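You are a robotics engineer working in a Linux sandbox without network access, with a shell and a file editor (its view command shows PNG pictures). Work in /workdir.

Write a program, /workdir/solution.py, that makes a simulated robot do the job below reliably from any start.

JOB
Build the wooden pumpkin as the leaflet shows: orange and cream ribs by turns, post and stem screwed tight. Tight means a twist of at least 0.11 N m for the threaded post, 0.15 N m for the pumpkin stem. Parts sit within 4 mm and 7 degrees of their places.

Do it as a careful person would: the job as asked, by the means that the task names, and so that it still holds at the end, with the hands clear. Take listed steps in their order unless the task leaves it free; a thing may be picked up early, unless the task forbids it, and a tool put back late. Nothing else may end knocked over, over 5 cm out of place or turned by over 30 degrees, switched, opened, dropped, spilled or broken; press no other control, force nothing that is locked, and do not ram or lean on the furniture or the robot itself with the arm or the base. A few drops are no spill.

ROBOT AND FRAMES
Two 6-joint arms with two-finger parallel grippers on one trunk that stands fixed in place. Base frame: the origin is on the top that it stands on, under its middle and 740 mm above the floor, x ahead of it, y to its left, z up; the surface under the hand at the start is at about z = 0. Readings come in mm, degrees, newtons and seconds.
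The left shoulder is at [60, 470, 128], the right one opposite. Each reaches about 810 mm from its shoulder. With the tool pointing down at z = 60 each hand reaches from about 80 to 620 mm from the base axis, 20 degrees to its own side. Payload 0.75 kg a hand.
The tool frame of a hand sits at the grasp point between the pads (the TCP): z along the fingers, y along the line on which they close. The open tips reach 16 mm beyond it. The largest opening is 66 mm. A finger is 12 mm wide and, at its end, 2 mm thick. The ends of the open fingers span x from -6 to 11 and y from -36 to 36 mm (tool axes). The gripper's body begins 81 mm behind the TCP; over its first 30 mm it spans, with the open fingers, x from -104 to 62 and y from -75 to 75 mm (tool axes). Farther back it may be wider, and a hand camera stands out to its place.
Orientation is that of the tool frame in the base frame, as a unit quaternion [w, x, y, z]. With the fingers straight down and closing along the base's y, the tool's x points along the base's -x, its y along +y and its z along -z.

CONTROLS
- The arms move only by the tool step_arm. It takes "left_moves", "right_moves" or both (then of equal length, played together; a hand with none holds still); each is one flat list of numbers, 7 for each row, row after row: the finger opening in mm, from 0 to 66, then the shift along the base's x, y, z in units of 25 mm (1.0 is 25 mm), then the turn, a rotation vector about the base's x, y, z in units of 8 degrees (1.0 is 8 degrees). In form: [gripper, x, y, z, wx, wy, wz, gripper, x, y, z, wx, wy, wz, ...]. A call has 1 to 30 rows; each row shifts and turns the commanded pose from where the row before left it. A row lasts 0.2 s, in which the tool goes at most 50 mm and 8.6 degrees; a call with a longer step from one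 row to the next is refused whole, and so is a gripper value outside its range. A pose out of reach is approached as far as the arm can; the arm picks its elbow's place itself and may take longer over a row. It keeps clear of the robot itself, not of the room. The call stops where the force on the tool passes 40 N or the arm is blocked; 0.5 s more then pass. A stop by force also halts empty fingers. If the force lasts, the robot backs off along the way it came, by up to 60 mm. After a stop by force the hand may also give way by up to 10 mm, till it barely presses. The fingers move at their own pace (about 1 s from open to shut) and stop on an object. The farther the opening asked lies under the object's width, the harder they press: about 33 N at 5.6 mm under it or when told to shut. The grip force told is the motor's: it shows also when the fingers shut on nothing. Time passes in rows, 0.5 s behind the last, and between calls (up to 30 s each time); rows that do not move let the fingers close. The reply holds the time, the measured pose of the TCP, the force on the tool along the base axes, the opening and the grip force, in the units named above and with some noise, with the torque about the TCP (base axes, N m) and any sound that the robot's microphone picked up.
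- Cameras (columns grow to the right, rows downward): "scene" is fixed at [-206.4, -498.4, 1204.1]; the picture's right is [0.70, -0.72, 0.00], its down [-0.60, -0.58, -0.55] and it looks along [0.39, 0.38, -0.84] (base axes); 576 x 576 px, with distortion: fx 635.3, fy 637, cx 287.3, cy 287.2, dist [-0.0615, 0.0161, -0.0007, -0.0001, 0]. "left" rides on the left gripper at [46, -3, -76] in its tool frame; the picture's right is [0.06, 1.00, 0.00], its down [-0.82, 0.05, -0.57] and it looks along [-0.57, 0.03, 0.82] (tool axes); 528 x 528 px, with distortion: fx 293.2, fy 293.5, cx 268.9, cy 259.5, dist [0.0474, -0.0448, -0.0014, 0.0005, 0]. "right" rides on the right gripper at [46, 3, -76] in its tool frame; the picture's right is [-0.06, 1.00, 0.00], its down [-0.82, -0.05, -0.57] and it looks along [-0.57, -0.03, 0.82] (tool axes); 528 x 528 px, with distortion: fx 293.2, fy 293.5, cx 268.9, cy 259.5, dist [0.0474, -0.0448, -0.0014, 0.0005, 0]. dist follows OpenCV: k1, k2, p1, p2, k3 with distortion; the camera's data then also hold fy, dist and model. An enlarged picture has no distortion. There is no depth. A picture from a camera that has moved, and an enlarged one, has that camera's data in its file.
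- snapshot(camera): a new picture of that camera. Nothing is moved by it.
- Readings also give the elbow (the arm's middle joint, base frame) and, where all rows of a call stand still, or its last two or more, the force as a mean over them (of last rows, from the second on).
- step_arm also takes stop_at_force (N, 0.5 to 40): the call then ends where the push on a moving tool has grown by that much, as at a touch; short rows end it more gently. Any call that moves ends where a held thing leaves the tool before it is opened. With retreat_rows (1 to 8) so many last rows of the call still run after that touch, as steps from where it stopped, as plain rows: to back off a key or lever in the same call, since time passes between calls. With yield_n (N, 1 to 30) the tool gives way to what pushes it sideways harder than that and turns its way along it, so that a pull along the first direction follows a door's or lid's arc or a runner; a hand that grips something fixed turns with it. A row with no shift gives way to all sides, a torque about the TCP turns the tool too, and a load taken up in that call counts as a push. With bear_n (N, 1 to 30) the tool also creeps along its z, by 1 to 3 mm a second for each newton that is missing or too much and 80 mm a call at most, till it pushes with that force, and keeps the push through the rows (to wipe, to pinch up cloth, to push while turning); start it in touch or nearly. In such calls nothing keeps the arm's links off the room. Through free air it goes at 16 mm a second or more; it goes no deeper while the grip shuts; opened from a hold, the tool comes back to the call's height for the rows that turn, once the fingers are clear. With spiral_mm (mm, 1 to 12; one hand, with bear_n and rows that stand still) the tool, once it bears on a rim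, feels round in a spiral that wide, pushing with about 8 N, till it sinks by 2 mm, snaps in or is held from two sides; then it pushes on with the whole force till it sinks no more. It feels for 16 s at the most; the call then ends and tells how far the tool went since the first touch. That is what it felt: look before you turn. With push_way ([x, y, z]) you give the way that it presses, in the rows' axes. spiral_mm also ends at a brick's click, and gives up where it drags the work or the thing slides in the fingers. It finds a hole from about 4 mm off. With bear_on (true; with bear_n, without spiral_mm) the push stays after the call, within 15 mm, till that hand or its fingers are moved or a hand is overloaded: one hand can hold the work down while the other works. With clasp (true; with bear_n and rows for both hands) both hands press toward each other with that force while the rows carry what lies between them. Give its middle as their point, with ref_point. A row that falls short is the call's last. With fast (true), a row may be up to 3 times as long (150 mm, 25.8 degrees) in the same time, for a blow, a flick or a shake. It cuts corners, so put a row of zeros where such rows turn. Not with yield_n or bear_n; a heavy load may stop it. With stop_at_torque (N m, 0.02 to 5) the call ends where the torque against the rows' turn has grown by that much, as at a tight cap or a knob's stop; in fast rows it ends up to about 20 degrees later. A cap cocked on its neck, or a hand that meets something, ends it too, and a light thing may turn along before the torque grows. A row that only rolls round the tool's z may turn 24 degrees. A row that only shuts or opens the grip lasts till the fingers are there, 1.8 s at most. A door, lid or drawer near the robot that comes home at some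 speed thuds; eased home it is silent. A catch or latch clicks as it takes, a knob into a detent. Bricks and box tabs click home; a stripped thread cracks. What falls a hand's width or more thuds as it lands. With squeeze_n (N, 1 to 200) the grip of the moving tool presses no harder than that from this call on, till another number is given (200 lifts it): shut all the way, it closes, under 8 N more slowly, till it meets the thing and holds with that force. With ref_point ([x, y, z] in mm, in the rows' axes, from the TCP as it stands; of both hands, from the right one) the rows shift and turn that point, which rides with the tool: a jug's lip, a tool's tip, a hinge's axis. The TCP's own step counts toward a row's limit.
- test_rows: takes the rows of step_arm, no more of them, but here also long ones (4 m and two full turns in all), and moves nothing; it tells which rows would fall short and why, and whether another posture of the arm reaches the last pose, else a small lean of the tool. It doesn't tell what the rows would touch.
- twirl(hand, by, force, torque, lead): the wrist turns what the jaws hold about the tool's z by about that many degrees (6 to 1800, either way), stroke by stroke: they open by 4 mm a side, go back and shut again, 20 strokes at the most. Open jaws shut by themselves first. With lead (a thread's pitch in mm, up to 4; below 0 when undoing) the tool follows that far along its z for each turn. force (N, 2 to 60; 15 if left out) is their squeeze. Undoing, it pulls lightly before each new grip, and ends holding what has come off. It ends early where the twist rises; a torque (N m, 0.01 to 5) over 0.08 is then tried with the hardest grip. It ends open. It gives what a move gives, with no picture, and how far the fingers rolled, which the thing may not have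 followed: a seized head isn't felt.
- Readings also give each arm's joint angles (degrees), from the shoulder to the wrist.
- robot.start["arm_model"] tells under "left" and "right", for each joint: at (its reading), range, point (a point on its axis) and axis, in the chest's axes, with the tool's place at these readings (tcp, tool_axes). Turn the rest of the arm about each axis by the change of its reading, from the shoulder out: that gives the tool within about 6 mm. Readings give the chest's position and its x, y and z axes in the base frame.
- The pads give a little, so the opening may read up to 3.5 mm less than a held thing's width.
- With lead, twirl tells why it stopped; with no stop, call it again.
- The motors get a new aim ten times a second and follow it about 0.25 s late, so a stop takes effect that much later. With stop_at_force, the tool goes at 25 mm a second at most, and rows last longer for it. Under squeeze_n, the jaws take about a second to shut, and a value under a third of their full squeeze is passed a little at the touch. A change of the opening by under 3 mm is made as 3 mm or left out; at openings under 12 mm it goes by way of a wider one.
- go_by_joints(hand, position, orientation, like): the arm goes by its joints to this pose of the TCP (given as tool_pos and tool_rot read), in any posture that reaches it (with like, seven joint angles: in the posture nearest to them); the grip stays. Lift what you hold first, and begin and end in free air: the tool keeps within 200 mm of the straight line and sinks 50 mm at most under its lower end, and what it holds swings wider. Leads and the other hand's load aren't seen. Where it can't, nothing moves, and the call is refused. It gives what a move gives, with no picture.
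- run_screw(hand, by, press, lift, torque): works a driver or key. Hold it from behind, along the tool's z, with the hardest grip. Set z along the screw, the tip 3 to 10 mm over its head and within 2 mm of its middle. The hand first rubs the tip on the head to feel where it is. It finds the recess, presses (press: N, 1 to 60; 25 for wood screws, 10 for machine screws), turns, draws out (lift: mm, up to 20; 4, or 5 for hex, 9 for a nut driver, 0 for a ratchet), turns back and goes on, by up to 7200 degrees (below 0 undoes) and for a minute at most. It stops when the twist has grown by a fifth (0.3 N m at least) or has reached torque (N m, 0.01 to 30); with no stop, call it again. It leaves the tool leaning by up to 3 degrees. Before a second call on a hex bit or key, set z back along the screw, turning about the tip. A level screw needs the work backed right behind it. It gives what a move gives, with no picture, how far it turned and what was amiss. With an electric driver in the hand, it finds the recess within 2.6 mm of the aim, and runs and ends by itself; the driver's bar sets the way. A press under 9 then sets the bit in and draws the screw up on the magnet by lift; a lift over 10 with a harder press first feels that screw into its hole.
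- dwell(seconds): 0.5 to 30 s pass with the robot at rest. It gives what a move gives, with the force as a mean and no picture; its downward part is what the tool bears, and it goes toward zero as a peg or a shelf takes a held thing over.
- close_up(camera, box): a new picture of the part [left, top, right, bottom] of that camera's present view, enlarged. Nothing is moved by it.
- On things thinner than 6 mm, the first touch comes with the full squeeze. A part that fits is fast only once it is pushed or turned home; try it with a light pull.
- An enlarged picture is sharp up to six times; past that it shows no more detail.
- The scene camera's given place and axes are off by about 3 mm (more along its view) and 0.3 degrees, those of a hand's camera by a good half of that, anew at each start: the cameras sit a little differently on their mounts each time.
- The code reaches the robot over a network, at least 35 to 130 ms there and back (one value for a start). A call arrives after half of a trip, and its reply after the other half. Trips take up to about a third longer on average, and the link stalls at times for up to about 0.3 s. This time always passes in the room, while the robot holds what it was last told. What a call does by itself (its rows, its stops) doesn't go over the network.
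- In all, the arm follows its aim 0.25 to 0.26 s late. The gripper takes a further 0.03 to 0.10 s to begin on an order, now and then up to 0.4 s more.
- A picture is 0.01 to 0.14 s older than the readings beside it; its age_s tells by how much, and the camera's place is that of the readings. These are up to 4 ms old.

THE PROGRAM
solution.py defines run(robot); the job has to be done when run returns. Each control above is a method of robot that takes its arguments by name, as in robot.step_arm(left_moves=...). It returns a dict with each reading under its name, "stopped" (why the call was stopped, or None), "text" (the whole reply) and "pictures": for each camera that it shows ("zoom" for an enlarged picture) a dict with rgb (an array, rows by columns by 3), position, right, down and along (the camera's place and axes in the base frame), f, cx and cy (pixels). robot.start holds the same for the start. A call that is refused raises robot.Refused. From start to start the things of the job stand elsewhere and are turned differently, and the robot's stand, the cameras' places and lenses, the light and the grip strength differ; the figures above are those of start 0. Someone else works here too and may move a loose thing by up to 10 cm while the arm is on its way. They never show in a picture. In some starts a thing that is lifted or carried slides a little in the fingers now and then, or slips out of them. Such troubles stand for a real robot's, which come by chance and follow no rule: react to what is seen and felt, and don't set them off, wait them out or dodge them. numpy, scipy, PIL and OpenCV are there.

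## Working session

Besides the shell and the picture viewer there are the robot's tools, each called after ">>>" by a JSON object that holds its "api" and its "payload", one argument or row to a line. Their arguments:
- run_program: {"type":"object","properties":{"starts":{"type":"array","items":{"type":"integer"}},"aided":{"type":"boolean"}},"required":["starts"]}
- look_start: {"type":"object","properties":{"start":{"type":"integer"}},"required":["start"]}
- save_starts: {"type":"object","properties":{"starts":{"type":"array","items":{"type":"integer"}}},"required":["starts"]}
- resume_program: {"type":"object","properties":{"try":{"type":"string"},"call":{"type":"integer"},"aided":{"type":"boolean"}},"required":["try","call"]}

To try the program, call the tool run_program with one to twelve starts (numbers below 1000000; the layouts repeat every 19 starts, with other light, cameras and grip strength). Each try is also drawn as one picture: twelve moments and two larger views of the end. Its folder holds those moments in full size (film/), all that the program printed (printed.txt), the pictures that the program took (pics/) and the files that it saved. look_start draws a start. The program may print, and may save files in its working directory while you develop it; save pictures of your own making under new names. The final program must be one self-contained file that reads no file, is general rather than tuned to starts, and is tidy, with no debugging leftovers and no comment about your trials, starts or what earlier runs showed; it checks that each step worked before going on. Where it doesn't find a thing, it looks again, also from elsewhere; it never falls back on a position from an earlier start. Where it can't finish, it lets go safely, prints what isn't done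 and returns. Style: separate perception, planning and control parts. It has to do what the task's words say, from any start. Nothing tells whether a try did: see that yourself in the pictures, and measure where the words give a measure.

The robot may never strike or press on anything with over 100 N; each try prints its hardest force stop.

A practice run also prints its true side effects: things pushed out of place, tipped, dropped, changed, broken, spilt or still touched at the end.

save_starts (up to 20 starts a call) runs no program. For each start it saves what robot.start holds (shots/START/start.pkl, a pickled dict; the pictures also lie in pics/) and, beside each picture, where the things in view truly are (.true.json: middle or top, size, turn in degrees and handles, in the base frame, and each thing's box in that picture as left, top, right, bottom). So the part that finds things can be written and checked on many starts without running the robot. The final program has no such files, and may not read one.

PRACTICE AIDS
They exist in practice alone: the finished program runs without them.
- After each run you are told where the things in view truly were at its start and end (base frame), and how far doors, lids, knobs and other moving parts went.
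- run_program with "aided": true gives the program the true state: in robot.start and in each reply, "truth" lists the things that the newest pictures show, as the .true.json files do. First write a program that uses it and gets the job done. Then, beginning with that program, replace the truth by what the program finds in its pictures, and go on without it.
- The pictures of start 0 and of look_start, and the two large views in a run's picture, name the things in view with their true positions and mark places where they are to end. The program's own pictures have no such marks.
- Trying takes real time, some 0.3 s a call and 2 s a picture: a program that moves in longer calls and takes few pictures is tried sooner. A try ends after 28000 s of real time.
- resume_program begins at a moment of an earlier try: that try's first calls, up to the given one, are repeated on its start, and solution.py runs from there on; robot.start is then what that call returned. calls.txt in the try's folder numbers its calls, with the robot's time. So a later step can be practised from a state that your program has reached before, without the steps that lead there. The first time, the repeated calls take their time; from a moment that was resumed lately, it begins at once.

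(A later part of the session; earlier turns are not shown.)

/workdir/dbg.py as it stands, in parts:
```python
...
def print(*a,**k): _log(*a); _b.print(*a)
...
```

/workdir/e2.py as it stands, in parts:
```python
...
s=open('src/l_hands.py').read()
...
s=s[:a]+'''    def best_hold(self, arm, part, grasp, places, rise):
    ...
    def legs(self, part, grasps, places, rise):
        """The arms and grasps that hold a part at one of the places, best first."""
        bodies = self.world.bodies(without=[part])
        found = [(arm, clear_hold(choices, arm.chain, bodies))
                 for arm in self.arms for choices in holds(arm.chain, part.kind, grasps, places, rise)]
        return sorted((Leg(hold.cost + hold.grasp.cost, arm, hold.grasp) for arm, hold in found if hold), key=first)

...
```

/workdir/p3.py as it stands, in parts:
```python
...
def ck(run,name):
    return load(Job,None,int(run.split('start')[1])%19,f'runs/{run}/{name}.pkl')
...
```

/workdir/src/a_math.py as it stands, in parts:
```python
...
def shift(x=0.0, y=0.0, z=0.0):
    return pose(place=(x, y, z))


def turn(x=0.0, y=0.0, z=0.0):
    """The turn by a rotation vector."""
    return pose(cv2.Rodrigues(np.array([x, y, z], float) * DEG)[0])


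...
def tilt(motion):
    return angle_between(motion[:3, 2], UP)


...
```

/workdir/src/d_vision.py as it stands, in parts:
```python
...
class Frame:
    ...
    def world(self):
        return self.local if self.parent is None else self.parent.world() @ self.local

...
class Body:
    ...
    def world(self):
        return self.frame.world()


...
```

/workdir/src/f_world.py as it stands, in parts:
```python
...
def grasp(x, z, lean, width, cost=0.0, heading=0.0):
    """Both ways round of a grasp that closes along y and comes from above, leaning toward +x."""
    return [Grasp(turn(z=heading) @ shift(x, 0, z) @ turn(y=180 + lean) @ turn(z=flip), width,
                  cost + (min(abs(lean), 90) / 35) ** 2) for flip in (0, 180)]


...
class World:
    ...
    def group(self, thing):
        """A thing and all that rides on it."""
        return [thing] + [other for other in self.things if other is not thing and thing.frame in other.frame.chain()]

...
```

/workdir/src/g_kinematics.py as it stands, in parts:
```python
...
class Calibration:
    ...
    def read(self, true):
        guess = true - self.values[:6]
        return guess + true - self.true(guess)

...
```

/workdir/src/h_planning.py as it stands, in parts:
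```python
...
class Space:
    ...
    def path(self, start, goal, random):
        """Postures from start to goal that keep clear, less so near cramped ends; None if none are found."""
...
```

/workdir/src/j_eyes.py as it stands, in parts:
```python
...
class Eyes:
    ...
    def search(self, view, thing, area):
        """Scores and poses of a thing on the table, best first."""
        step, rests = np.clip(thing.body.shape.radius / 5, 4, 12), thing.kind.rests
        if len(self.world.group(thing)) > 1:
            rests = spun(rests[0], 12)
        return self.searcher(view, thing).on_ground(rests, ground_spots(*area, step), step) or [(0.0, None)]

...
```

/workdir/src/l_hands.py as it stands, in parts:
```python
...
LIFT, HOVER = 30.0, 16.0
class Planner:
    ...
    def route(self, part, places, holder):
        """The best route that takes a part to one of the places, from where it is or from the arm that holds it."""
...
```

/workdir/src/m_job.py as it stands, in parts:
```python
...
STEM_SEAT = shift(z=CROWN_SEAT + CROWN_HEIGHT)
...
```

```bash
cd /workdir && cat src/d_vision.py; cat p3.py
```

```text
# =====================================================================================
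# Perception: pictures, and fitting shapes to their edges
# =====================================================================================

class Frame:
    """A pose that rides on a parent frame."""

    def __init__(self, local, parent=None):
        self.local, self.parent = local, parent

    def world(self):
        return self.local if self.parent is None else self.parent.world() @ self.local

    def put(self, place):
        self.local = place if self.parent is None else inverse(self.parent.world()) @ place

    def attach(self, parent):
        place, self.parent = self.world(), parent
        self.put(place)

    def chain(self):
        return [self] + ([] if self.parent is None else self.parent.chain())


class Body:
    """A shape of one material on a frame."""

    def __init__(self, shape, frame, material=None):
        self.shape, self.frame, self.material = shape, frame, material

    def world(self):
        return self.frame.world()


def picture_pose(picture):
    return pose(squared_up(np.c_[picture["right"], picture["down"], picture["along"]]), picture["position"])


def sample(image, pixels):
    """The values of an image at any array of pixels."""
    count = pixels.size // 2
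    grid = np.zeros((count // 64 + 1, 64, 2), np.float32)
    grid.reshape(-1, 2)[:count] = pixels.reshape(-1, 2)
    values = cv2.remap(image, grid, None, cv2.INTER_LINEAR, borderMode=cv2.BORDER_REPLICATE)
    return values.reshape(-1, *image.shape[2:])[:count].reshape(pixels.shape[:-1] + image.shape[2:])


class View:
    """One picture, its lens, and the frame of the camera that took it."""
    GREY = np.array([0.13, -0.06])
    COLOURS = {"table": (0, 0, 0), "paper": (0.35, 0.14, -0.09), "pine": (0, 0.31, -0.36), "cream": (0, 0.25, -0.29),
               "walnut": (-0.35, 0.41, -0.35), "bark": (-0.5, 0.34, -0.42), "orange": (-0.4, 0.69, -0.71),
               "green": (-0.45, 0.03, -0.49)}

    def __init__(self, picture, frame, table_colour=None):
        self.rgb, self.frame = picture["rgb"], frame
        self.size = np.array(self.rgb.shape[1::-1])
        self.focal = np.array([picture["f"], picture.get("fy", picture["f"])], float)
        self.centre = np.array([picture["cx"], picture["cy"]], float)
        self.distortion = np.array(picture.get("dist", np.zeros(5)), float)
        logs = np.log(cv2.GaussianBlur(self.rgb.astype(np.float32), (0, 0), 0.6) + 10)
        red, green, blue = np.moveaxis(logs, -1, 0)
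        self.features = np.dstack([0.35 * red + 0.5 * green + 0.15 * blue, red - green, blue - green])
        self.table_colour = self.find_table_colour() if table_colour is None else table_colour
        self.masks = {}

    def find_table_colour(self):
        """Lightness, redness and blueness of the table top, against which all colours are judged."""
        pixels = self.project(np.mgrid[60:560:10, -560:560:10, 0:1].reshape(3, -1).T)
        colours = sample(self.features, pixels[self.contains(pixels)])
        coolness = colours[:, 2] - colours[:, 1]
        return np.median(colours[coolness >= np.percentile(coolness, 90) - 0.08], 0)

    def mask(self, material):
        """How much each pixel looks like this material, from 0 to 1."""
        if material not in self.masks:
            colour = np.array(self.COLOURS[material])
            hue, depth = unit(colour[1:] - self.GREY), length(colour[1:] - self.GREY)
            scales = np.array([[1 / 0.45, 0, 0], [0, *hue / (0.025 + 0.17 * depth)],
                               [0, *hue[::-1] * [-1, 1] / (0.027 + 0.05 * depth)]], np.float32)
            apart = (((self.features - (self.table_colour + colour).astype(np.float32)) @ scales.T) ** 2).sum(-1)
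            self.masks[material] = 1 / (1 + (apart / 5) ** 3)
        return self.masks[material]

    def eye(self):
        return self.frame.world()[:3, 3]

    def project(self, points, own=np.eye(4)):
        """The pixels of points given in the pose `own`."""
        seen = carry(inverse(self.frame.world()) @ own, points)
        flat = np.clip(seen[..., :2] / np.maximum(seen[..., 2:], 1e-3), -20, 20)
        if self.distortion.any():
            k1, k2, p1, p2, _ = self.distortion
            x, y = flat[..., 0], flat[..., 1]
            r2 = np.minimum(x * x + y * y, 1.7)
            flat = flat * (1 + r2 * (k1 + k2 * r2))[..., None] + np.stack(
                [2 * p1 * x * y + p2 * (r2 + 2 * x * x), p1 * (r2 + 2 * y * y) + 2 * p2 * x * y], -1)
        return flat * self.focal + self.centre

    def contains(self, pixels, border=3):
        return ((pixels >= border) & (pixels <= self.size - 1 - border)).all(-1)

    def scale(self, point):
        """Pixels to the millimetre at a point."""
        return self.focal[0] / max(carry(inverse(self.frame.world()), point)[2], 1.0)

    def covered(self, bodies=(), balls=()):
        """Which pixels show one of these bodies or balls (x, y, z, radius)."""
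        result = np.zeros(self.rgb.shape[:2], np.uint8)
        ahead = inverse(self.frame.world())
        for body in bodies:
            if carry(ahead @ body.world(), body.shape.middle)[2] > body.shape.radius / 2:
                for facet in itertools.chain(*(self.project(group, body.world()) for group in body.shape.facets)):
                    cv2.fillPoly(result, [np.round(facet).astype(np.int32)], 1)
        for *middle, radius in balls:
            if carry(ahead, middle)[2] > 1.2 * radius:
                cv2.circle(result, np.round(self.project(middle)).astype(int), round(radius * self.scale(middle)), 1, -1)
        return result > 0


class Blockers:
    """The bodies, and the balls (x, y, z, radius) of the arms, that may stand in a camera's way."""

    def __init__(self, bodies=(), balls=np.zeros((0, 4))):
        self.bodies, self.balls = bodies, balls

    def hide(self, points, eye, owner=None, margin=1.0):
        balls = self.balls[length(self.balls[:, :3] - eye) > self.balls[:, 3] + 4]
        middles, rays = balls[:, :3] - eye, points - eye
        along = np.clip(unit(rays) @ middles.T, 0, length(rays)[:, None])
        apart = (middles ** 2).sum(1) + along * (along - 2 * unit(rays) @ middles.T)
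        result = (apart < (balls[:, 3] + margin) ** 2).any(1)
        for body in self.bodies:
            shape, into = body.shape, inverse(body.world())
            grow = -0.6 if body is owner else margin
            starts = carry(into, points)
            ways = carry(into, eye) - starts
            ways = np.where(np.abs(ways) < 1e-6, 1e-6, ways)
            one, other = (shape.low - grow - starts) / ways, (shape.high + grow - starts) / ways
            enter = np.maximum(np.minimum(one, other).max(1), (0 if body is owner else 4 * margin) / length(ways))
            leave = np.minimum(np.maximum(one, other).min(1), 1)
            crossing = np.flatnonzero((enter < leave) & ~result)
            if len(crossing):
                steps = enter[crossing, None] + (leave - enter)[crossing, None] * np.linspace(0.02, 0.98, 24)
                inside = shape.distance(starts[crossing, None] + steps[..., None] * ways[crossing, None]) < grow
                result[crossing] = inside.any(1)
        return result


def edges_seen(shape, eye):
    """The edge points that face an eye, given in the shape's frame; the ways out across them; the outer ones."""
    toward = unit(eye - shape.points)
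    facing_a, facing_b = (shape.normal_a * toward).sum(1), (shape.normal_b * toward).sum(1)
    rim = shape.kinds >= Shape.HOLE
    outer = ~rim & ((facing_a > 0) != (facing_b > 0))
    crease = (shape.kinds == Shape.SHARP) & (np.minimum(facing_a, facing_b) > 0.2)
    index = np.flatnonzero((outer | crease | (rim & (facing_a > 0.15)))
                           & (np.abs((shape.directions * toward).sum(1)) < 0.97))
    outward = shape.normal_b[index] + shape.normal_a[index] * ~rim[index, None]
    across = unit(np.cross(shape.directions[index], toward[index]))
    return index, across * np.where((across * outward).sum(1) < 0, -1, 1)[:, None], outer[index]


class Contour:
    """The edge points of a body that one view should show, and where the picture has them."""
    STEP = 0.5

    def __init__(self, body, view, blockers):
        self.body, self.view = body, view
        shape, own = body.shape, body.world()
        index, across, outer = edges_seen(shape, carry(inverse(own), view.eye()))
        lifted = shape.points[index] + 1.5 * (shape.kinds[index, None] >= Shape.HOLE) * shape.normal_a[index]
        shown = view.contains(view.project(shape.points[index], own))
        shown[shown] = ~blockers.hide(carry(own, lifted[shown]), view.eye(), owner=body)
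        self.index, self.across, self.outer = index[shown], across[shown], outer[shown]
        self.points, self.directions = shape.points[self.index], shape.directions[self.index]
        self.dark, self.rim = shape.kinds[self.index] == Shape.HOLE, shape.kinds[self.index] >= Shape.HOLE
        self.scale = view.scale(carry(own, shape.middle))

    def match(self, millimetres):
        """Look across each edge point, this far to either side, for the edge in the picture."""
        view, own = self.view, self.body.world()
        self.reach = reach = np.clip(millimetres * self.scale, 2, 40)
        pixels = view.project(self.points, own)
        ways = unit(view.project(self.points + 0.2 * self.directions, own) - pixels)
        normals = np.c_[ways[:, 1], -ways[:, 0]]
        normals *= np.sign(((view.project(self.points + 0.2 * self.across, own) - pixels) * normals).sum(1))[:, None]
        offsets = np.arange(-np.ceil(reach) - 2.5, np.ceil(reach) + 2.6, self.STEP)
        lines = pixels[:, None] + offsets[:, None] * normals[:, None]
        profile = sum(sample(view.features, lines + side * ways[:, None]) for side in (-1.2, 0, 1.2)) / 3
        step = profile[:, 7:-3] - profile[:, 3:-7]
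        contrast = np.where(self.dark[:, None], np.maximum(step[..., 0], 0), length(step * [1.0, 2.5, 1.5]))
        score = contrast / (contrast + 0.15)
        if self.body.material:
            likeness = sample(view.mask(self.body.material), lines)
            inside, outside = likeness[:, 1:-9], likeness[:, 9:-1]
            score *= np.where(self.rim[:, None], 0.4 + 0.6 * outside,
                              (0.3 + 0.7 * inside) * np.where(self.outer[:, None], 1 - 0.3 * outside, 0.7))
        offsets = offsets[5:-5]
        peak = np.zeros(contrast.shape, bool)
        peak[:, 1:-1] = (contrast[:, 1:-1] >= contrast[:, :-2]) & (contrast[:, 1:-1] > contrast[:, 2:])
        score *= peak & (contrast > 0.05)
        rows, best = np.arange(len(pixels)), np.argmax(score * np.exp(-0.7 * (offsets / reach) ** 2), 1)
        left, middle, right = (contrast[rows, np.clip(best + k, 0, len(offsets) - 1)] for k in (-1, 0, 1))
        nudge = np.clip(0.5 * (left - right) / np.minimum(left - 2 * middle + right, -1e-6), -0.5, 0.5)
        self.normals, self.strength = normals, score[rows, best]
        self.found = pixels + normals * (offsets[best] + self.STEP * nudge)[:, None]

    def misses(self):
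        return ((self.found - self.view.project(self.points, self.body.world())) * self.normals).sum(1)

    def hits(self):
        return (np.abs(self.misses()) < max(1.3, 0.5 * self.scale)) & (self.strength > 0.12)

    def slopes(self, frames):
        """How the edge points move across their edges, in pixels, as each of the frames shifts and turns."""
        camera, places = self.view.frame.world(), carry(self.body.world(), self.points)
        seen = carry(inverse(camera), places)
        scaled = self.normals * self.view.focal / seen[:, 2:]
        pull = np.c_[scaled, -(scaled * seen[:, :2]).sum(1) / seen[:, 2]] @ camera[:3, :3].T
        result = np.zeros((len(places), len(frames), 6))
        for k, frame in enumerate(frames):
            sign = (frame in self.body.frame.chain()) - (frame in self.view.frame.chain())
            if sign:
                own = frame.world()
                result[:, k] = sign * TWIST_UNITS * np.c_[pull @ own[:3, :3],
                                                          np.cross(places - own[:3, 3], pull) @ own[:3, :3]]
        return result.reshape(len(places), -1)


class Fit:
    """Moves frames till the bodies' edges lie on the edges in all the views.

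    `slacks` tells for each frame that may move how far off it may be, in mm and degrees of its own axes.
    `reach` is how many mm off the edges may be at first.
    """

    def __init__(self, views, bodies, slacks, blockers, reach=6.0):
        self.frames, self.starts = list(slacks), [frame.local for frame in slacks]
        self.changes = np.zeros((len(slacks), 6))
        self.prior = 1 / np.maximum(np.concatenate(list(slacks.values())), 1e-3) ** 2
        reaches = [0.8, 0.8]
        while reaches[0] < reach:
            reaches.insert(0, 1.5 * reaches[0])
        for count, reach in enumerate(reaches):
            if count % 3 == 0:
                contours = [Contour(body, view, blockers) for view in views for body in bodies]
                self.contours = [contour for contour in contours if len(contour.points)]
            for contour in self.contours:
                contour.match(reach)
            for share in (1.5, 1.0, 0.7):
                self._improve(share)

    def _improve(self, share):
        matrix, vector = np.diag(self.prior), -self.prior * self.changes.ravel()
        for contour in self.contours:
            misses, slopes, limit = contour.misses(), contour.slopes(self.frames), share * contour.reach
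            weights = 2 * contour.strength * np.maximum(1 - (misses / limit) ** 2, 0) ** 2 / max(1.0, limit / 2) ** 2
            matrix += slopes.T @ (weights[:, None] * slopes)
            vector += slopes.T @ (weights * misses)
        self.information = matrix
        self.changes += np.linalg.solve(matrix, vector).reshape(-1, 6)
        for frame, start, change in zip(self.frames, self.starts, self.changes):
            frame.local = start @ from_twist(change)

    def undo(self):
        for frame, start in zip(self.frames, self.starts):
            frame.local = start

    def doubt(self, body, point, other):
        """How unsure the level offset is between a point of one body and another body, in mm."""
        place, slopes = carry(body.world(), point), []
        for frame in self.frames:
            sign, own = (frame in body.frame.chain()) - (frame in other.frame.chain()), frame.world()
            slopes.append(sign * TWIST_UNITS * np.c_[own[:3, :3], np.cross(own[:3, :3].T, place - own[:3, 3]).T])
        level = np.concatenate(slopes, 1)[:2]
        return np.sqrt(np.linalg.eigvalsh(level @ np.linalg.solve(self.information, level.T)).max())

    def support(self, *bodies, view=None, rims=False):
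        """The share of some bodies' outlines, or of their holes' rims, that lies on an edge; few points count less."""
        hits = np.concatenate([np.zeros(8)] + [c.hits()[c.rim if rims else c.outer] for c in self.contours
                                               if c.body in bodies and view in (None, c.view)])
        return hits.mean()


exec(open('p1.py').read().split("if __name__")[0])
_s=say; exec(open('dbg.py').read().split("def dump")[1].split("_creep=")[0].join(["def dump",""]))
import pickle as _pickle
class Spy:
    def __init__(s,r): pass
def ck(run,name):
    return load(Job,None,int(run.split('start')[1])%19,f'runs/{run}/{name}.pkl')
def limit(w,arm,part,g,joints):
    balls=arm_balls(arm.chain,joints,opening_for(g))[len(UPPER_ARM):]; res=[]
    for t in w.things:
        if t is part or w.carrier(t) in w.missing: continue
        d=t.body.shape.distance(carry(inverse(t.world()),balls[:,:3]))-balls[:,3]; res.append((float(d.min().round(1)),t.name,carry(inverse(arm.chain.tool(joints)),balls[d.argmin(),:3]).round().tolist()))
    return sorted(res,key=first)[:2]
if __name__=='__main__':
    c=ck('038_start5','s06'); w=c.world
    for r in w.ribs:
        if r in w.mounted: continue
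        print(r.name,r.holder.name,round(bearing((w.base.world()@c.shares[r])[:3,0])),[round(float(c.planner.direct(r,[w.base.world()@s]).cost),1) for s in RIB_SEATS])
    print([round(bearing((w.base.world()@s)[:3,0])) for s in RIB_SEATS],[ (r.name,round(bearing(r.world()[:3,0]))) for r in w.mounted])
    r=[r for r in w.ribs if r not in w.mounted][0]; k=r.kind
    for arm in c.arms:
        picks=holds(arm.chain,k,k.grasps,[r.world()],LIFT); puts=holds(arm.chain,k,k.grasps,[w.base.world()@c.shares[r]],32)
        for g,a,b in zip(k.grasps,picks,puts):
            if a and b: print(arm.side,g.place[:3,3],round(180-tilt(g.place)),round(a[0].cost,1),round(b[0].cost,1),limit(w,arm,r,g,a[0].joints[0])[:1],limit(w,arm,r,g,b[0].joints[0]))
```

```bash
cd /workdir && cat p1.py; cat > p5.py <<'EOF'
exec(open('p3.py').read().split("if __name__=='__main__':\n    c=ck")[0])
c=ck('040_start10','s10'); w=c.world; s=w.stem
for yaw in range(0,360,45):
  for z in (12.5,8):
    s.frame.local=shift(382,-207,z)@turn(z=yaw)@turn(y=96)
    k=s.kind; places=[w.post.world()@STEM_SEAT]
    picks=c.planner.legs(s,k.grasps,[s.world()],LIFT); puts=c.planner.legs(s,k.grasps,places,k.depth+HOVER)
    f=lambda L:[(l.arm.side[0],round(float(l.cost),1),round(180-tilt(l.grasp.place))) for l in L]
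    try: r=f(c.planner.route(s,places,None))
    except Trouble as e: r=str(e)
    print(yaw,z,f(picks),r)
print(f(puts))
EOF
python3 p5.py; ls runs/040_start10/f095[0-3]* runs/040_start10/f0949*
```

```text
import sys,time; exec(''.join(open(f).read() for f in sorted(__import__('glob').glob('src/[a-y]_*.py'))))
import pickle,glob,json
np.set_printoptions(precision=2,suppress=True,linewidth=200)
def say(*a): print(*a)
class R: pass
def offline(s):
    r=R(); r.start=pickle.load(open(f'shots/{s}/start.pkl','rb')); c=Job(r); w=c.world
    T=[t for f in glob.glob(f'shots/{s}/pics/*.true.json') for t in json.load(open(f))['things']]
    names={'round pumpkin base':w.base,'long rib rack':w.holders[0],'short rib rack':w.holders[1],'leaf block':w.holders[2],'green crown':w.crown,'pumpkin stem':w.stem}
    for t in T:
        if t['name'] in names:
            W=shift(*t['centre'])@turn(z=t['yaw']); n=t['name']
            names[n].frame.local=W@shift(z=5) if 'base' in n else W@turn(z=-90)@shift(z=-11) if 'rack' in n or 'block' in n else W@shift(z=-t['size'][2]/2)
            if names[n] in w.missing: w.missing.remove(names[n])
    return c
if __name__=='__main__':
  for s in map(int,sys.argv[1:]):
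    c=offline(s); w=c.world; t0=time.time(); out=[]
    def do(part,onto,seats):
        if w.carrier(part) in w.missing: out.append(part.name+':?')
        else:
            try:
                r=c.planner.route(part,[onto.world()@x for x in seats],None); out.append(f"{part.name}:"+'>'.join(f"{p.arm.side[0]}{p.cost:.1f}/{180-tilt(p.grasp.place):.0f}" for p in r))
            except Trouble as e: out.append(part.name+':FAIL')
        part.frame.parent,part.frame.local=onto.frame,seats[0]; w.mounted[part]=seats[0]
        if part in w.missing: w.missing.remove(part)
        if part.kind.round or part is w.crown: down(part)
    def down(part):
        out.append(str([(l.arm.side[0],round(float(l.cost),1)) for l in c.planner.legs(part,[g for g in part.kind.grasps if g.cost==0],[part.world()],LIFT)[:1]]))
    do(w.post,w.base,[np.eye(4)])
    sl=c.share_seats()
    for r in sorted(w.ribs,key=lambda r:r.material!='orange'): do(r,w.base,[sl[r]])
    do(w.crown,w.post,[turn(z=bearing(sl[r][:3,3])+3)@shift(z=118) for r in w.ribs if r.material=='orange'])
    do(w.stem,w.post,[shift(z=139)]); down(w.crown)
    for k,l in enumerate(w.leaves): do(l,w.crown,[LEAF_SEATS[k]])
    print(s,' '.join(out).replace('orange rib:','').replace('cream rib:',''),f'{time.time()-t0:.0f}s',flush=True)
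0 12.5 [('r', 6.6, 75), ('r', 7.9, 75), ('r', 8.4, 90), ('r', 8.5, 105), ('r', 9.0, 60), ('r', 9.5, 105), ('r', 9.6, 90), ('r', 9.9, 60)] [('r', 9.9, 75)]
0 8 [('r', 9.9, 60), ('r', 10.0, 75), ('r', 11.3, 60), ('r', 11.3, 75), ('r', 11.6, 90), ('r', 11.8, 105), ('r', 12.8, 105), ('r', 12.8, 90)] [('r', 13.3, 75)]
45 12.5 [('r', 6.5, 75), ('r', 8.4, 90), ('r', 8.4, 105), ('r', 10.1, 60), ('r', 13.2, 105), ('r', 14.4, 75), ('r', 15.3, 90)] [('r', 9.9, 75)]
45 8 [('r', 9.9, 75), ('r', 11.6, 90), ('r', 11.7, 105), ('r', 16.4, 105)] [('r', 13.3, 75)]
90 12.5 [('r', 4.8, 60), ('r', 5.8, 60), ('r', 7.7, 75), ('r', 8.1, 75), ('r', 8.5, 90), ('r', 8.6, 105), ('r', 9.3, 105), ('r', 9.4, 90)] [('r', 9.8, 60)]
90 8 [('r', 7.8, 60), ('r', 8.9, 60), ('r', 10.0, 75), ('r', 11.1, 75), ('r', 11.7, 90), ('r', 11.9, 105), ('r', 12.6, 105), ('r', 12.6, 90)] [('r', 12.8, 60)]
135 12.5 [('r', 7.2, 75), ('r', 8.8, 105), ('r', 8.8, 90), ('r', 9.1, 105)] [('r', 10.0, 75)]
135 8 [('r', 10.7, 75), ('r', 12.0, 90), ('r', 12.1, 105), ('r', 12.4, 105)] [('r', 13.5, 75)]
180 12.5 [('r', 6.8, 75), ('r', 7.4, 75), ('r', 8.5, 90), ('r', 8.5, 105), ('r', 9.5, 90), ('r', 9.7, 105)] [('r', 9.6, 75)]
180 8 [('r', 10.2, 75), ('r', 10.8, 75), ('r', 11.7, 90), ('r', 11.8, 105), ('r', 12.7, 90), ('r', 13.0, 105)] [('r', 13.0, 75)]
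225 12.5 [('r', 7.1, 75), ('r', 8.4, 90), ('r', 8.4, 105), ('r', 9.3, 75), ('r', 10.9, 60), ('r', 11.1, 60), ('r', 13.1, 90), ('r', 14.9, 105)] [('r', 9.8, 75)]
225 8 [('r', 10.6, 75), ('r', 11.6, 90), ('r', 11.7, 105), ('r', 12.8, 75), ('r', 16.3, 90)] [('r', 13.4, 75)]
270 12.5 [('r', 5.1, 60), ('r', 5.5, 60), ('r', 7.0, 75), ('r', 7.1, 75), ('r', 8.6, 105), ('r', 8.6, 90), ('r', 9.2, 90), ('r', 9.5, 105)] [('r', 9.8, 75)]
270 8 [('r', 8.2, 60), ('r', 8.6, 60), ('r', 10.4, 75), ('r', 10.6, 75), ('r', 11.8, 90), ('r', 11.9, 105), ('r', 12.4, 90), ('r', 12.8, 105)] [('r', 13.2, 75)]
315 12.5 [('r', 4.8, 60), ('r', 5.6, 60), ('r', 6.8, 75), ('r', 7.4, 75), ('r', 8.7, 90), ('r', 8.9, 105), ('r', 9.0, 90), ('r', 9.9, 105)] [('r', 9.9, 60)]
315 8 [('r', 7.9, 60), ('r', 8.7, 60), ('r', 10.2, 75), ('r', 10.8, 75), ('r', 11.9, 90), ('r', 12.2, 105), ('r', 12.2, 105), ('r', 12.2, 90)] [('r', 12.9, 60)]
[('r', 0.7, 20), ('r', 0.7, 10), ('r', 0.7, 10), ('r', 0.8, 20), ('r', 1.0, 30), ('r', 1.1, 0), ('r', 1.1, 0), ('l', 1.2, 20), ('r', 1.2, 30), ('l', 1.3, 30), ('l', 1.5, 10), ('l', 1.5, 30), ('l', 1.8, 20), ('l', 2.5, 10), ('r', 8.4, 75), ('r', 8.6, 60), ('l', 8.6, 75), ('l', 8.7, 60), ('l', 8.9, 60), ('r', 9.0, 75), ('r', 9.0, 60), ('l', 9.0, 75), ('r', 14.8, 90), ('l', 15.1, 90)]
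runs/040_start10/f0949_136.jpg
runs/040_start10/f0949_137.jpg
runs/040_start10/f0949_138.jpg
runs/040_start10/f0949_139.jpg
runs/040_start10/f0949_140.jpg
runs/040_start10/f0952_141.jpg
```

```bash
cd /workdir && cat mont.py; python3 -c "
import cv2,numpy as np
a=cv2.imread('runs/040_start10/f0952_141.jpg'); b=cv2.imread('runs/040_start10/f0949_136.jpg')
cv2.imwrite('m.jpg',np.hstack([b,a]))"
```

```text
import sys, numpy as np
from PIL import Image
def mont(files,out,cols=3,size=None):
    ims=[Image.open(f).convert('RGB') if isinstance(f,str) else Image.fromarray(f) for f in files]
    if size is None: size=max(max(i.size) for i in ims)
    rows=(len(ims)+cols-1)//cols
    M=Image.new('RGB',(cols*size,rows*size))
    for k,i in enumerate(ims):
        s=size/max(i.size)
        M.paste(i.resize((int(i.size[0]*s),int(i.size[1]*s)),Image.LANCZOS),((k%cols)*size,(k//cols)*size))
    M.save(out)
if __name__=='__main__':
    mont(sys.argv[4:],sys.argv[1],int(sys.argv[2]),int(sys.argv[3]) or None)
```

View /workdir/m.jpg

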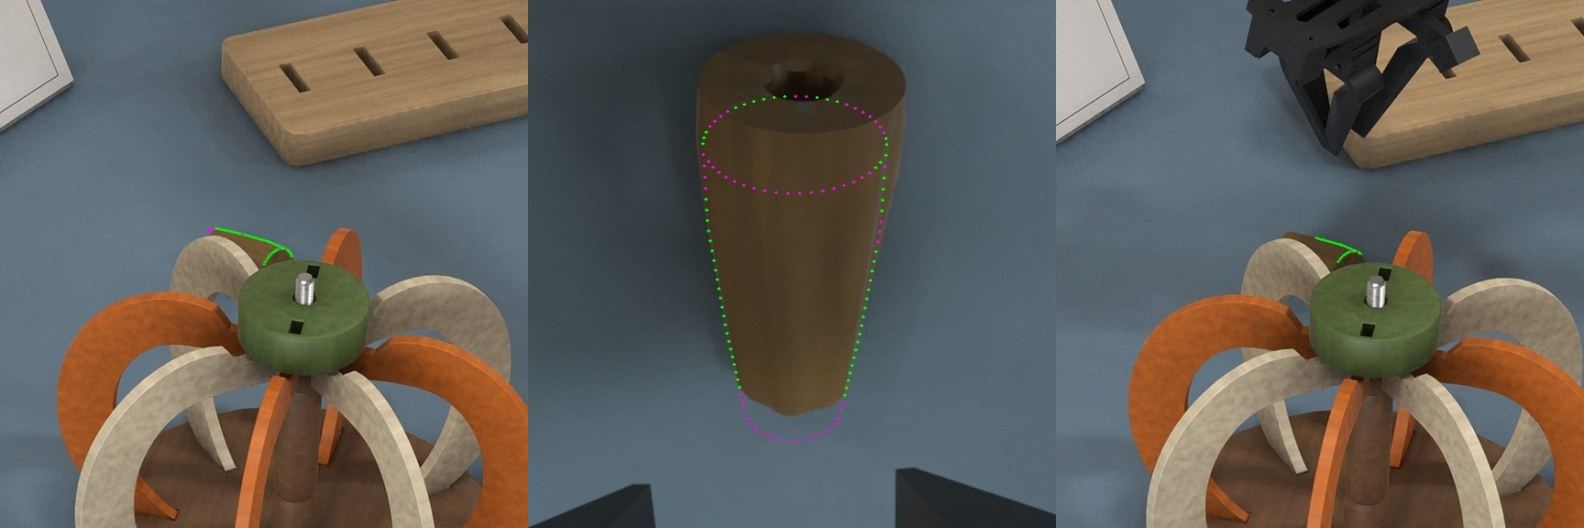

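```bash
cd /workdir && grep -n -B12 -A3 "^Trouble" runs/040_start1/log.txt | cut -c1-200; echo ======; grep -n -B14 -A16 "^Trouble" runs/040_start4/log.txt | cut -c1-200
```

```text
433-[837  1014s cpu  57]   fit f0837_121 crown:0.91/0.92/0.85 base:0.33/0.91/0.00 rib:0.89/0.70/0.75 rib:0.88/0.77/0.75 rib:0.75/0.86/0.73 rib:0.90/0.81/0.83 rib:0.78/0.75/0.60 rib:0.89/0.48/0.76 rib:
434-[837  1014s cpu  57]    gauge [ -0.01   0.93 -24.12] [ 0.31 -0.07  0.81] sup 0.94
435-[837  1014s cpu  57]    OFFSEAT crown [-0.92  0.11 -0.13  0.31 -0.07  0.81]
436-[837  1014s cpu  57] CHECKPOINT s10 call 837
437-[837  1014s cpu  57]    ROUTE stem [('right', 0.7, [0.0, 0.0, 25.0], 10)]
438-[837  1014s cpu  57] pick stem
439-[838  1019s cpu  57]       TRUE pumpkin stem (274, -185, 22, 61, 0)
440-[839  1019s cpu  57]   fit f0839_122 stem:0.00 | 
441-[839  1019s cpu  57]   fit f0839_123 stem:0.00 | stem[-1.1  2.3 -0.  -0.  -0.  -0.1]
442-[841  1021s cpu  57]   fit f0841_124 stem:0.00 | stem[-0.5 -1.7 -0.   0.  -0.   0.2]
443-[841  1021s cpu  57]   fit f0841_125 stem:0.00 | stem[-2.1 -1.8 -0.   0.  -0.  -0.4]
444-[841  1021s cpu  57] TROUBLE in pick : the stem is not where it was
445:Trouble: the stem is not where it was.
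446-[841  1021s cpu  57] recover
447-[841  1021s cpu  57] withdraw left
448-[841  1021s cpu  57] withdraw right
--
457-[847  1034s cpu  58]    confirm scene leaf block True [ 174.93 -202.31   -0.  ] 0
458-[850  1036s cpu  58]   fit f0850_130 stem:0.16 | stem[  0.1  -1.1  -0.   -0.   -0.  -22.1]
459-[850  1036s cpu  58]   fit f0850_131 stem:0.49 | stem[-0.  -1.1  7.8  0.3  0.  -0. ]
460-[850  1036s cpu  58]   fit f0850_132 stem:0.48 | stem[-0.  -0.8 -1.7  1.8  0.   0. ]
461-[850  1036s cpu  58]    confirm scene stem True [ 268.7  -185.95   11.68] 96
462-[850  1036s cpu  58]    ROUTE stem [('right', 9.7, [7.0, 0.0, 14.0], 105), ('left', 0.9, [0.0, 0.0, 25.0], 20)]
463-[850  1036s cpu  58] pick stem
464-[853  1043s cpu  59]   fit f0853_133 stem:0.32/0.00 | stem[-5.9 -0.4 -3.3  1.4  0.5  0. ] right[-0.1  0.1  0.9 -0.  -0.1 -0. ]
465-[853  1043s cpu  59]   fit f0853_134 stem:0.33/0.00 | stem[-6.6 -0.5 -3.   1.2  3.8 -0. ] right[-0.   0.1  1.  -0.  -0.1 -0. ]
466-[856  1046s cpu  59]   fit f0856_135 stem:0.38/0.00 | stem[-4.9 -0.  -2.   2.4  5.6 -0. ] right[ 0.  -0.   0.7 -0.  -0.1 -0. ]
467-[856  1046s cpu  59]   fit f0856_136 stem:0.38/0.00 | stem[-4.3 -0.  -1.8  2.5  4.8  0. ] right[ 0.  -0.   0.7  0.  -0.1 -0. ]
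468-[856  1046s cpu  59] TROUBLE in pick : the stem is not where it was
469:Trouble: the stem is not where it was.
470-[856  1046s cpu  59] recover
471-[856  1046s cpu  59] withdraw left
472-[856  1046s cpu  59] withdraw right
======
383-[775   945s cpu  50]    gauge [  0.19   1.1  -15.23] [ 0.7  -0.05 -0.43] sup 0.94 [-0.41  0.    1.71  0.57 -0.15 -0.14]
384-[775   945s cpu  50] release right
385-[781   950s cpu  51]   fit f0781_112 rib:0.89/0.86/0.93 base:0.50/0.59/0.76 rib:0.91/0.87/0.87 rib:0.82/0.91/0.89 rib:0.94/0.57/0.25 rib:0.00/0.50/0.11 rib:0.90/0.90/0.11 rib:0.38/0.50/0.00 rib:0.
386-[781   950s cpu  51]    gauge [  0.21   0.39 -15.25] [-0.07 -0.26  0.  ] sup 0.92
387-[781   950s cpu  51]    OFFSEAT cream rib [ 0.18 -0.35  0.75 -0.07 -0.26  0.  ]
388-[781   950s cpu  51] CHECKPOINT s09 call 781
389-[781   950s cpu  51]    ROUTE crown [('left', 3.8, [1.0, 2.0, 21.0], 15)]
390-[781   950s cpu  51] pick crown
391-[783   954s cpu  51]       TRUE green crown (302, 143, 11, -120, 0)
392-[783   954s cpu  52]   fit f0783_113 crown:0.89 | 
393-[784   959s cpu  52]       TRUE green crown (259, 227, 11, -123, 0)
394-[785   959s cpu  52]   fit f0785_114 crown:0.00 | crown[-0.5  0.3  0.  -0.   0.  -0.9]
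395-[785   959s cpu  52]   fit f0785_115 crown:0.01 | left[ 0.2  0.   0.7  0.1 -0.1 -0. ]
396-[785   959s cpu  52] TROUBLE in pick : the crown is not where it was
397:Trouble: the crown is not where it was.
398-[785   959s cpu  52] recover
399-[785   959s cpu  52] withdraw left
400-[785   959s cpu  52] withdraw right
401-[789   974s cpu  52] take_stock
402-[790   974s cpu  52]   fit f0790_116 base:0.90 rib:0.94 rib:0.93 rib:0.92 rib:0.91 rib:0.90 rib:0.92 rib:0.93 rib:0.91 post:0.83 | cream rib[ 0.1  0.   0.1 -0.8 -0.2  0.3] cream rib[ 0.  -0.1  0.5
403-[790   974s cpu  52]    confirm scene base True [228.11 -51.49  24.  ] 0
404-[791   974s cpu  52]   fit f0791_117 rack:0.95 | long rack[-2.5 -0.6 -0.   0.  -0.  -0.5]
405-[791   974s cpu  52]    confirm scene long rack True [378.77 337.92  -0.  ] 0
406-[792   974s cpu  52]   fit f0792_118 rack:0.67 | short rack[-1.1 -0.2  0.  -0.  -0.  -0.2]
407-[792   974s cpu  52]    confirm scene short rack True [ 471.87 -266.52   -0.  ] 0
408-[793   974s cpu  53]   fit f0793_119 block:0.85 leaf:0.88 leaf:0.91 | 
409-[793   974s cpu  53]    confirm scene leaf block True [ 137.71 -280.15   -0.  ] 0
410-[794   974s cpu  53]   fit f0794_120 stem:0.85 | stem[  0.7  -0.5   0.    0.    0.  -12. ]
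411-[794   974s cpu  53]    confirm scene stem True [ 215.3  -219.83    0.  ] 0
412-[796   974s cpu  53]   fit f0796_121 crown:0.90 | crown[ 3.7 -3.9  0.   0.  -0.   1.9]
413-[796   974s cpu  53]   fit f0796_122 crown:0.87 | 
```

```bash
cd /workdir; for d in runs/*; do n=$(cat $d/printed.txt $d/log.txt 2>/dev/null | grep -c "STOPPED.*left the tool"); c=$(wc -l < $d/calls.txt); [ $c -gt 200 ] && echo -n "$(basename $d):$c:$n "; done; echo; for f in $(grep -l "STOPPED.*left the tool" runs/*/printed.txt runs/*/log.txt); do echo "== $f"; grep -B5 -A2 "STOPPED.*left the tool" $f | cut -c1-130 | grep -v NOTE | head -16; done | head -90
```

```text
004_start1:293:0 009_start2:208:0 011_start2:338:0 012_start2:230:0 020_start1:205:0 022_start1:228:0 024_start1:216:0 025_start1:222:0 026_start1:684:0 027_start1:1056:1 028_start1:1257:1 030_start0:951:0 030_start2:866:0 030_start3:1209:0 030_start5:1184:0 032_start6:1219:0 033_start0:1418:1 033_start10:1304:5 033_start4:1661:2 033_start7:1674:2 033_start8:1128:0 033_start9:1249:0 034_start7:1020:0 035_start7:737:0 036_start10:1129:0 037_start10:1150:0 038_start1:1336:0 038_start2:1378:0 038_start3:1230:0 038_start5:1269:0 039_start2:1126:0 040_start0:1251:0 040_start1:1218:0 040_start10:972:1 040_start4:1221:0 
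== runs/015_start1/printed.txt
[ 12   212s cpu   0] back -153.5 [251.7, -18.5, 127.6] 31.6 0.1 [4.2, 9.5, 0.5] [0.0, 0.04, -0.1] [([252.0, -18.0, 19.0], -87.0, 0
[ 16   220s cpu   0] fwd 0.3 [247.6, -18.5, 127.5] 18.6 25.6 [-4.4, -11.4, -1.8] [0.23, 0.23, 0.15] [([250.0, -19.0, 19.0], -89.0,
[ 18   224s cpu   0] fwd 155.6 [244.2, -19.0, 127.2] 19.0 26.4 [-7.0, -13.4, -1.8] [0.06, -0.14, 0.12] [([245.0, -20.0, 19.0], -93
[ 21   229s cpu   0] back -153.5 [246.8, -15.2, 124.2] 32.0 0.1 [4.7, 13.2, 1.3] [-0.05, -0.09, -0.15] [([245.0, -20.0, 19.0], -93
[ 25   237s cpu   0] fwd -0.1 [238.9, -16.9, 130.1] 13.2 26.3 [-10.2, -19.6, -5.0] [0.2, 0.34, 0.2] [([245.0, -1.0, 19.0], -101.0,
[ 26   241s cpu   0] STOPPED step_arm stopped in row 13 (right hand): the held thing left the tool; the commanded pose is now the 
[ 27   241s cpu   0] fwd 98.6 [232.1, -10.4, 129.8] 0.0 20.4 [3.8, 11.9, 2.9] [-0.06, 0.07, -0.01] [([257.0, -11.0, 19.0], -95.0, 
== runs/027_start1/printed.txt
[1028  1242s cpu  69]   fit f1028_126 stem:0.22/0.82/0.75 base:0.11/0.00/0.69 rib:0.85/0.57/0.11 rib:0.84/0.00/0.79 rib:0.00/0.53/
[1028  1242s cpu  69]    at [  0.7    0.99   2.07   2.1    0.7  -60.73]
[1041  1258s cpu  69]    free [0.12 0.12 0.15 0.1  0.15 0.13 0.13 0.14 0.14 0.14 0.16 0.16 0.14 0.13 0.18 0.33]
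[1046  1260s cpu  70]   fit f1046_127 stem:0.00/0.68/0.65 base:0.11/0.00/0.65 rib:0.89/0.64/0.87 rib:0.35/0.00/0.11 rib:0.00/0.57/
[1046  1260s cpu  70]    at [  0.03   0.16   1.41  -0.57   0.71 -60.72]
[1056  1272s cpu  70] STOPPED step_arm stopped in row 2 (right hand): the held thing left the tool; the commanded pose is now the 
Traceback (most recent call last):
== runs/028_start1/printed.txt
[352  1535s cpu   6] 83 0.25 0.15 22.4 [249.9  -27.28 187.5 ] [-0.7  3.1  0.7]
[354  1537s cpu   6] 87 0.2 0.195 21.8 [249.31 -26.37 187.51] [2.3 8.1 4. ]
[356  1540s cpu   6] 91 0.26 0.233 21.6 [248.5  -26.37 187.4 ] [-1.3  1.1  1. ]
[358  1542s cpu   6] 95 0.28 0.265 21.6 [247.91 -25.86 187.61] [-0.9  3.   0. ]
[360  1544s cpu   6] 99 0.14 0.099 19.6 [246.61 -24.35 187.9 ] [-3.7 -3.7 -0.3]
[362  1546s cpu   6] STOPPED step_arm stopped in row 1 (right hand): the held thing left the tool; the commanded pose is now the m
Traceback (most recent call last):
== runs/033_start0/printed.txt
[1373  1672s cpu  82]    pressed 16.6 calls 13 [ 3.4  1.2 11.5] [0.33 0.68 0.57 0.1  0.18 0.27]
Trouble: the crown does not go in.
[1373  1672s cpu  82] recover
[1373  1672s cpu  82] withdraw left
[1373  1672s cpu  82] withdraw right
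[1378  1691s cpu  83] STOPPED step_arm stopped in row 18 (right hand): the held thing left the tool; the commanded pose is now the
== runs/033_start10/printed.txt
[1079  1319s cpu  74]   fit f1079_149 stem:0.62/0.81 base:0.60/0.64 rib:0.91/0.71 rib:0.85/0.66 rib:0.86/0.90 rib:0.89/0.68 rib:0.
[1079  1319s cpu  74]    gauge [ 0.23  0.61 -9.25] [-0.64  1.17  0.01] sup 0.81
[1098  1342s cpu  74]    stroke 0.059 friction 0.117 calls 17 gap 22.3
[1102  1347s cpu  75]   fit f1102_150 stem:0.44/0.85 base:0.60/0.65 rib:0.91/0.71 rib:0.87/0.59 rib:0.86/0.91 rib:0.89/0.68 rib:0.
[1102  1347s cpu  75]    gauge [ 0.37  0.59 -9.34] [-2.44  1.86  0.03] sup 0.80
[1124  1371s cpu  75] STOPPED step_arm stopped in row 1 (right hand): the held thing left the tool; the commanded pose is now the 
[1124  1371s cpu  75] TROUBLE in screw_down : the right arm stopped: stopped in row 1 (right hand): the held thing left the tool; 
--
[1133  1382s cpu  76] screw_down stem post
[1135  1390s cpu  76]   fit f1135_155 base:0.14 rib:0.83 rib:0.76 rib:0.82 rib:0.85 rib:0.67 rib:0.64 rib:0.76 rib:0.47 post:0.44 
[1138  1396s cpu  77]   fit f1138_156 base:0.83 rib:0.67 rib:0.88 rib:0.65 rib:0.72 rib:0.87 rib:0.90 rib:0.68 rib:0.31 post:0.00 
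[1159  1415s cpu  77]   fit f1159_157 stem:0.68/0.75 base:0.64/0.71 rib:0.90/0.71 rib:0.88/0.68 rib:0.87/0.90 rib:0.93/0.67 rib:0.
[1159  1415s cpu  78]    gauge [  1.85  -1.27 -11.18] [-0.95  1.08  0.  ] sup 0.77
[1168  1426s cpu  78] STOPPED step_arm stopped in row 3 (right hand): the held thing left the tool; the commanded pose is now the 
[1168  1426s cpu  78] TROUBLE in screw_down : the right arm stopped: stopped in row 3 (right hand): the held thing left the tool; 
--
== runs/033_start4/printed.txt
[ 53   124s cpu  22]   fit f0053_43 rack:0.83 rib:0.83 rib:0.74 rib:0.84 rib:0.87 post:0.89 | long rack[ 1.3  0.9  0.   0.  -0.  -
[ 57   134s cpu  22]   fit f0057_44 rack:0.86 rib:0.00 rib:0.68 rib:0.83 rib:0.91 post:0.83 | long rack[ 0.1  1.   0.   0.  -0.   
[ 62   140s cpu  22]    took 18.4 24.8
[ 69   147s cpu  22] hover left base
[ 69   147s cpu  22] hover left base
[ 70   151s cpu  23] STOPPED step_arm stopped in row 11 (left hand): the held thing left the tool; the commanded pose is now the m
[ 70   151s cpu  23] TROUBLE in hover : the post slipped out of the left hand
--
[ 85   165s cpu  24]   fit f0085_55 post:0.93/0.93 | post[-0.3 -0.6 -0.4  0.  -0.2 -0. ]
[ 89   168s cpu  24]   fit f0089_56 post:0.95/0.86 | post[-0.6 -0.9  0.2 -0.3  0.2 -0. ]
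[ 95   176s cpu  24]    took 18.6 24.5
[101   182s cpu  24] hover left base
[101   182s cpu  24] hover left base
[103   189s cpu  24] STOPPED step_arm stopped in row 9 (left hand): the held thing left the tool; the commanded pose is now the me
[103   189s cpu  24] TROUBLE in hover : the post slipped out of the left hand
== runs/033_start7/printed.txt
[1587  1930s cpu 109] screw_down stem post
[1589  1933s cpu 109]   fit f1589_225 base:0.75 rib:0.76 rib:0.89 rib:0.89 rib:0.60 rib:0.89 rib:0.73 rib:0.93 rib:0.92 post:0.65 
[1592  1937s cpu 109]   fit f1592_226 base:0.78 rib:0.87 rib:0.82 rib:0.68 rib:0.50 rib:0.86 rib:0.82 rib:0.67 rib:0.89 post:0.00 
[1613  1956s cpu 110]   fit f1613_227 stem:0.84/0.77 base:0.58/0.65 rib:0.86/0.35 rib:0.88/0.85 rib:0.10/0.61 rib:0.90/0.86 rib:0.
[1613  1956s cpu 110]    gauge [  1.68   1.82 -12.99] [-0.36  1.24 -0.01] sup 0.84
[1623  1967s cpu 110] STOPPED step_arm stopped in row 3 (right hand): the held thing left the tool; the commanded pose is now the 
[1623  1967s cpu 110] TROUBLE in screw_down : the right arm stopped: stopped in row 3 (right hand): the held thing left the tool; 
--
[1633  1981s cpu 111] screw_down stem post
[1636  1990s cpu 111]   fit f1636_233 base:0.73 rib:0.87 rib:0.92 rib:0.82 rib:0.91 rib:0.76 rib:0.70 rib:0.91 rib:0.92 post:0.47 
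[1639  1994s cpu 111]   fit f1639_234 base:0.80 rib:0.87 rib:0.82 rib:0.79 rib:0.90 rib:0.86 rib:0.79 rib:0.79 rib:0.89 post:0.00 
[1654  2007s cpu 112]   fit f1654_235 stem:0.62/0.75 base:0.43/0.68 rib:0.87/0.50 rib:0.90/0.85 rib:0.00/0.67 rib:0.86/0.87 rib:0.
[1654  2007s cpu 112]    gauge [  2.04   1.95 -12.87] [ 0.04  0.68 -0.02] sup 0.74
[1665  2019s cpu 112] STOPPED step_arm stopped in row 1 (right hand): the held thing left the tool; the commanded pose is now the 
[1665  2019s cpu 112] TROUBLE in screw_down : the right arm stopped: stopped in row 1 (right hand): the held thing left the tool; 
== runs/040_start10/log.txt
[929  1115s cpu  64]   fit f0929_131 stem:0.81 | stem[-2.3 -2.  -0.  -0.  -0.  -8.8] right[-0.7  0.2 -1.3 -0.2  0.2  0. ]
[932  1119s cpu  64]   fit f0932_132 stem:0.72 | stem[-0.7 -0.4 -0.  -0.  -0.  -1.7] right[ 0.1  0.  -1.1 -0.3  0.3 -0.1]
[939  1127s cpu  64]       TRUE pumpkin stem (351, -211, 22, 98, 0)
[939  1127s cpu  64]    took 21.2 25.1
[940  1128s cpu  64]       TRUE pumpkin stem (416, -210, 11, 90, 97)
[940  1128s cpu  64] STOPPED step_arm stopped in row 2 (right hand): the held thing left the tool; the commanded pose is now the m
[940  1128s cpu  64] TROUBLE in pick : the stem slipped out of the right handbash: runs/009_start5/calls.txt: No such file or directory
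bash: [: -gt: unary operator expected
```

```bash
cd /workdir && cat > sl.py <<'EOF'
import re,sys,glob,os,numpy as np
for d in sorted(sum((glob.glob(f'runs/{n}_*') for n in sys.argv[1:]),[])):
    f=d+'/log.txt' if os.path.exists(d+'/log.txt') else d+'/printed.txt'
    out=[];cur=None;prev=None
    for l in open(f):
        m=re.search(r'\] pick (.*)',l)
        if m: cur=m.group(1).split()[-1]; prev=np.zeros(6); first=True
        m=re.search(r'gauge .* sup [\d.]+ \[([^\]]*)\]',l)
        if m and cur:
            v=np.array(m.group(1).split(),float); dlt=v-prev; prev=v
            if np.abs(dlt[[0,2]]).max()>3 or abs(dlt[4])>3: out.append(f"{cur}{'' if first else '+'}({dlt[0]:.0f},{dlt[2]:.0f},{dlt[4]:.0f}°)")
            first=False
    print(d[5:],' '.join(out))
EOF
python3 sl.py 030 032 033 038 040
```

```text
030_start0 rib(1,6,-5°) rib(2,5,-5°)
030_start2 rib(-2,2,-4°) rib(1,7,-5°) rib+(1,-0,-5°)
030_start3 rib(1,-4,-1°) rib(-1,3,-1°) rib+(-1,-0,3°) leaf(2,3,1°)
030_start4 
030_start5 rib(1,-0,-3°)
030_start6 
032_start0 
032_start4 
032_start6 rib(2,-3,-1°) rib(-0,3,1°)
032_start7 
033_start0 rib(1,3,-5°) rib(0,3,-4°) rib(2,7,-4°) crown+(-0,0,3°)
033_start10 rib(2,-0,-4°) rib(0,3,-4°) rib+(-0,0,3°) rib(-1,4,-1°) rib(1,2,-3°)
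033_start4 rib(-1,3,-1°) crown+(-1,0,3°)
033_start7 
033_start8 
033_start9 rib(0,3,-2°) rib+(-1,0,3°) leaf+(-2,4,2°)
038_start1 rib(4,5,-4°) rib(-1,4,-4°)
038_start2 rib(2,3,-4°) rib(2,-3,-1°)
038_start3 crown(-4,-1,-1°) crown+(1,-11,-1°) stem(-1,-0,3°) leaf+(1,-1,-5°)
038_start5 leaf(2,-5,-1°) leaf+(-0,-0,3°)
040_start0 rib(0,2,-4°)
040_start1 rib(2,3,-2°) rib+(1,4,-3°) rib(2,4,-4°) rib(-0,4,-2°)
040_start10 rib(1,14,-9°)
040_start4 rib(3,3,-9°) rib+(-1,0,4°) rib(2,-4,-1°)
```

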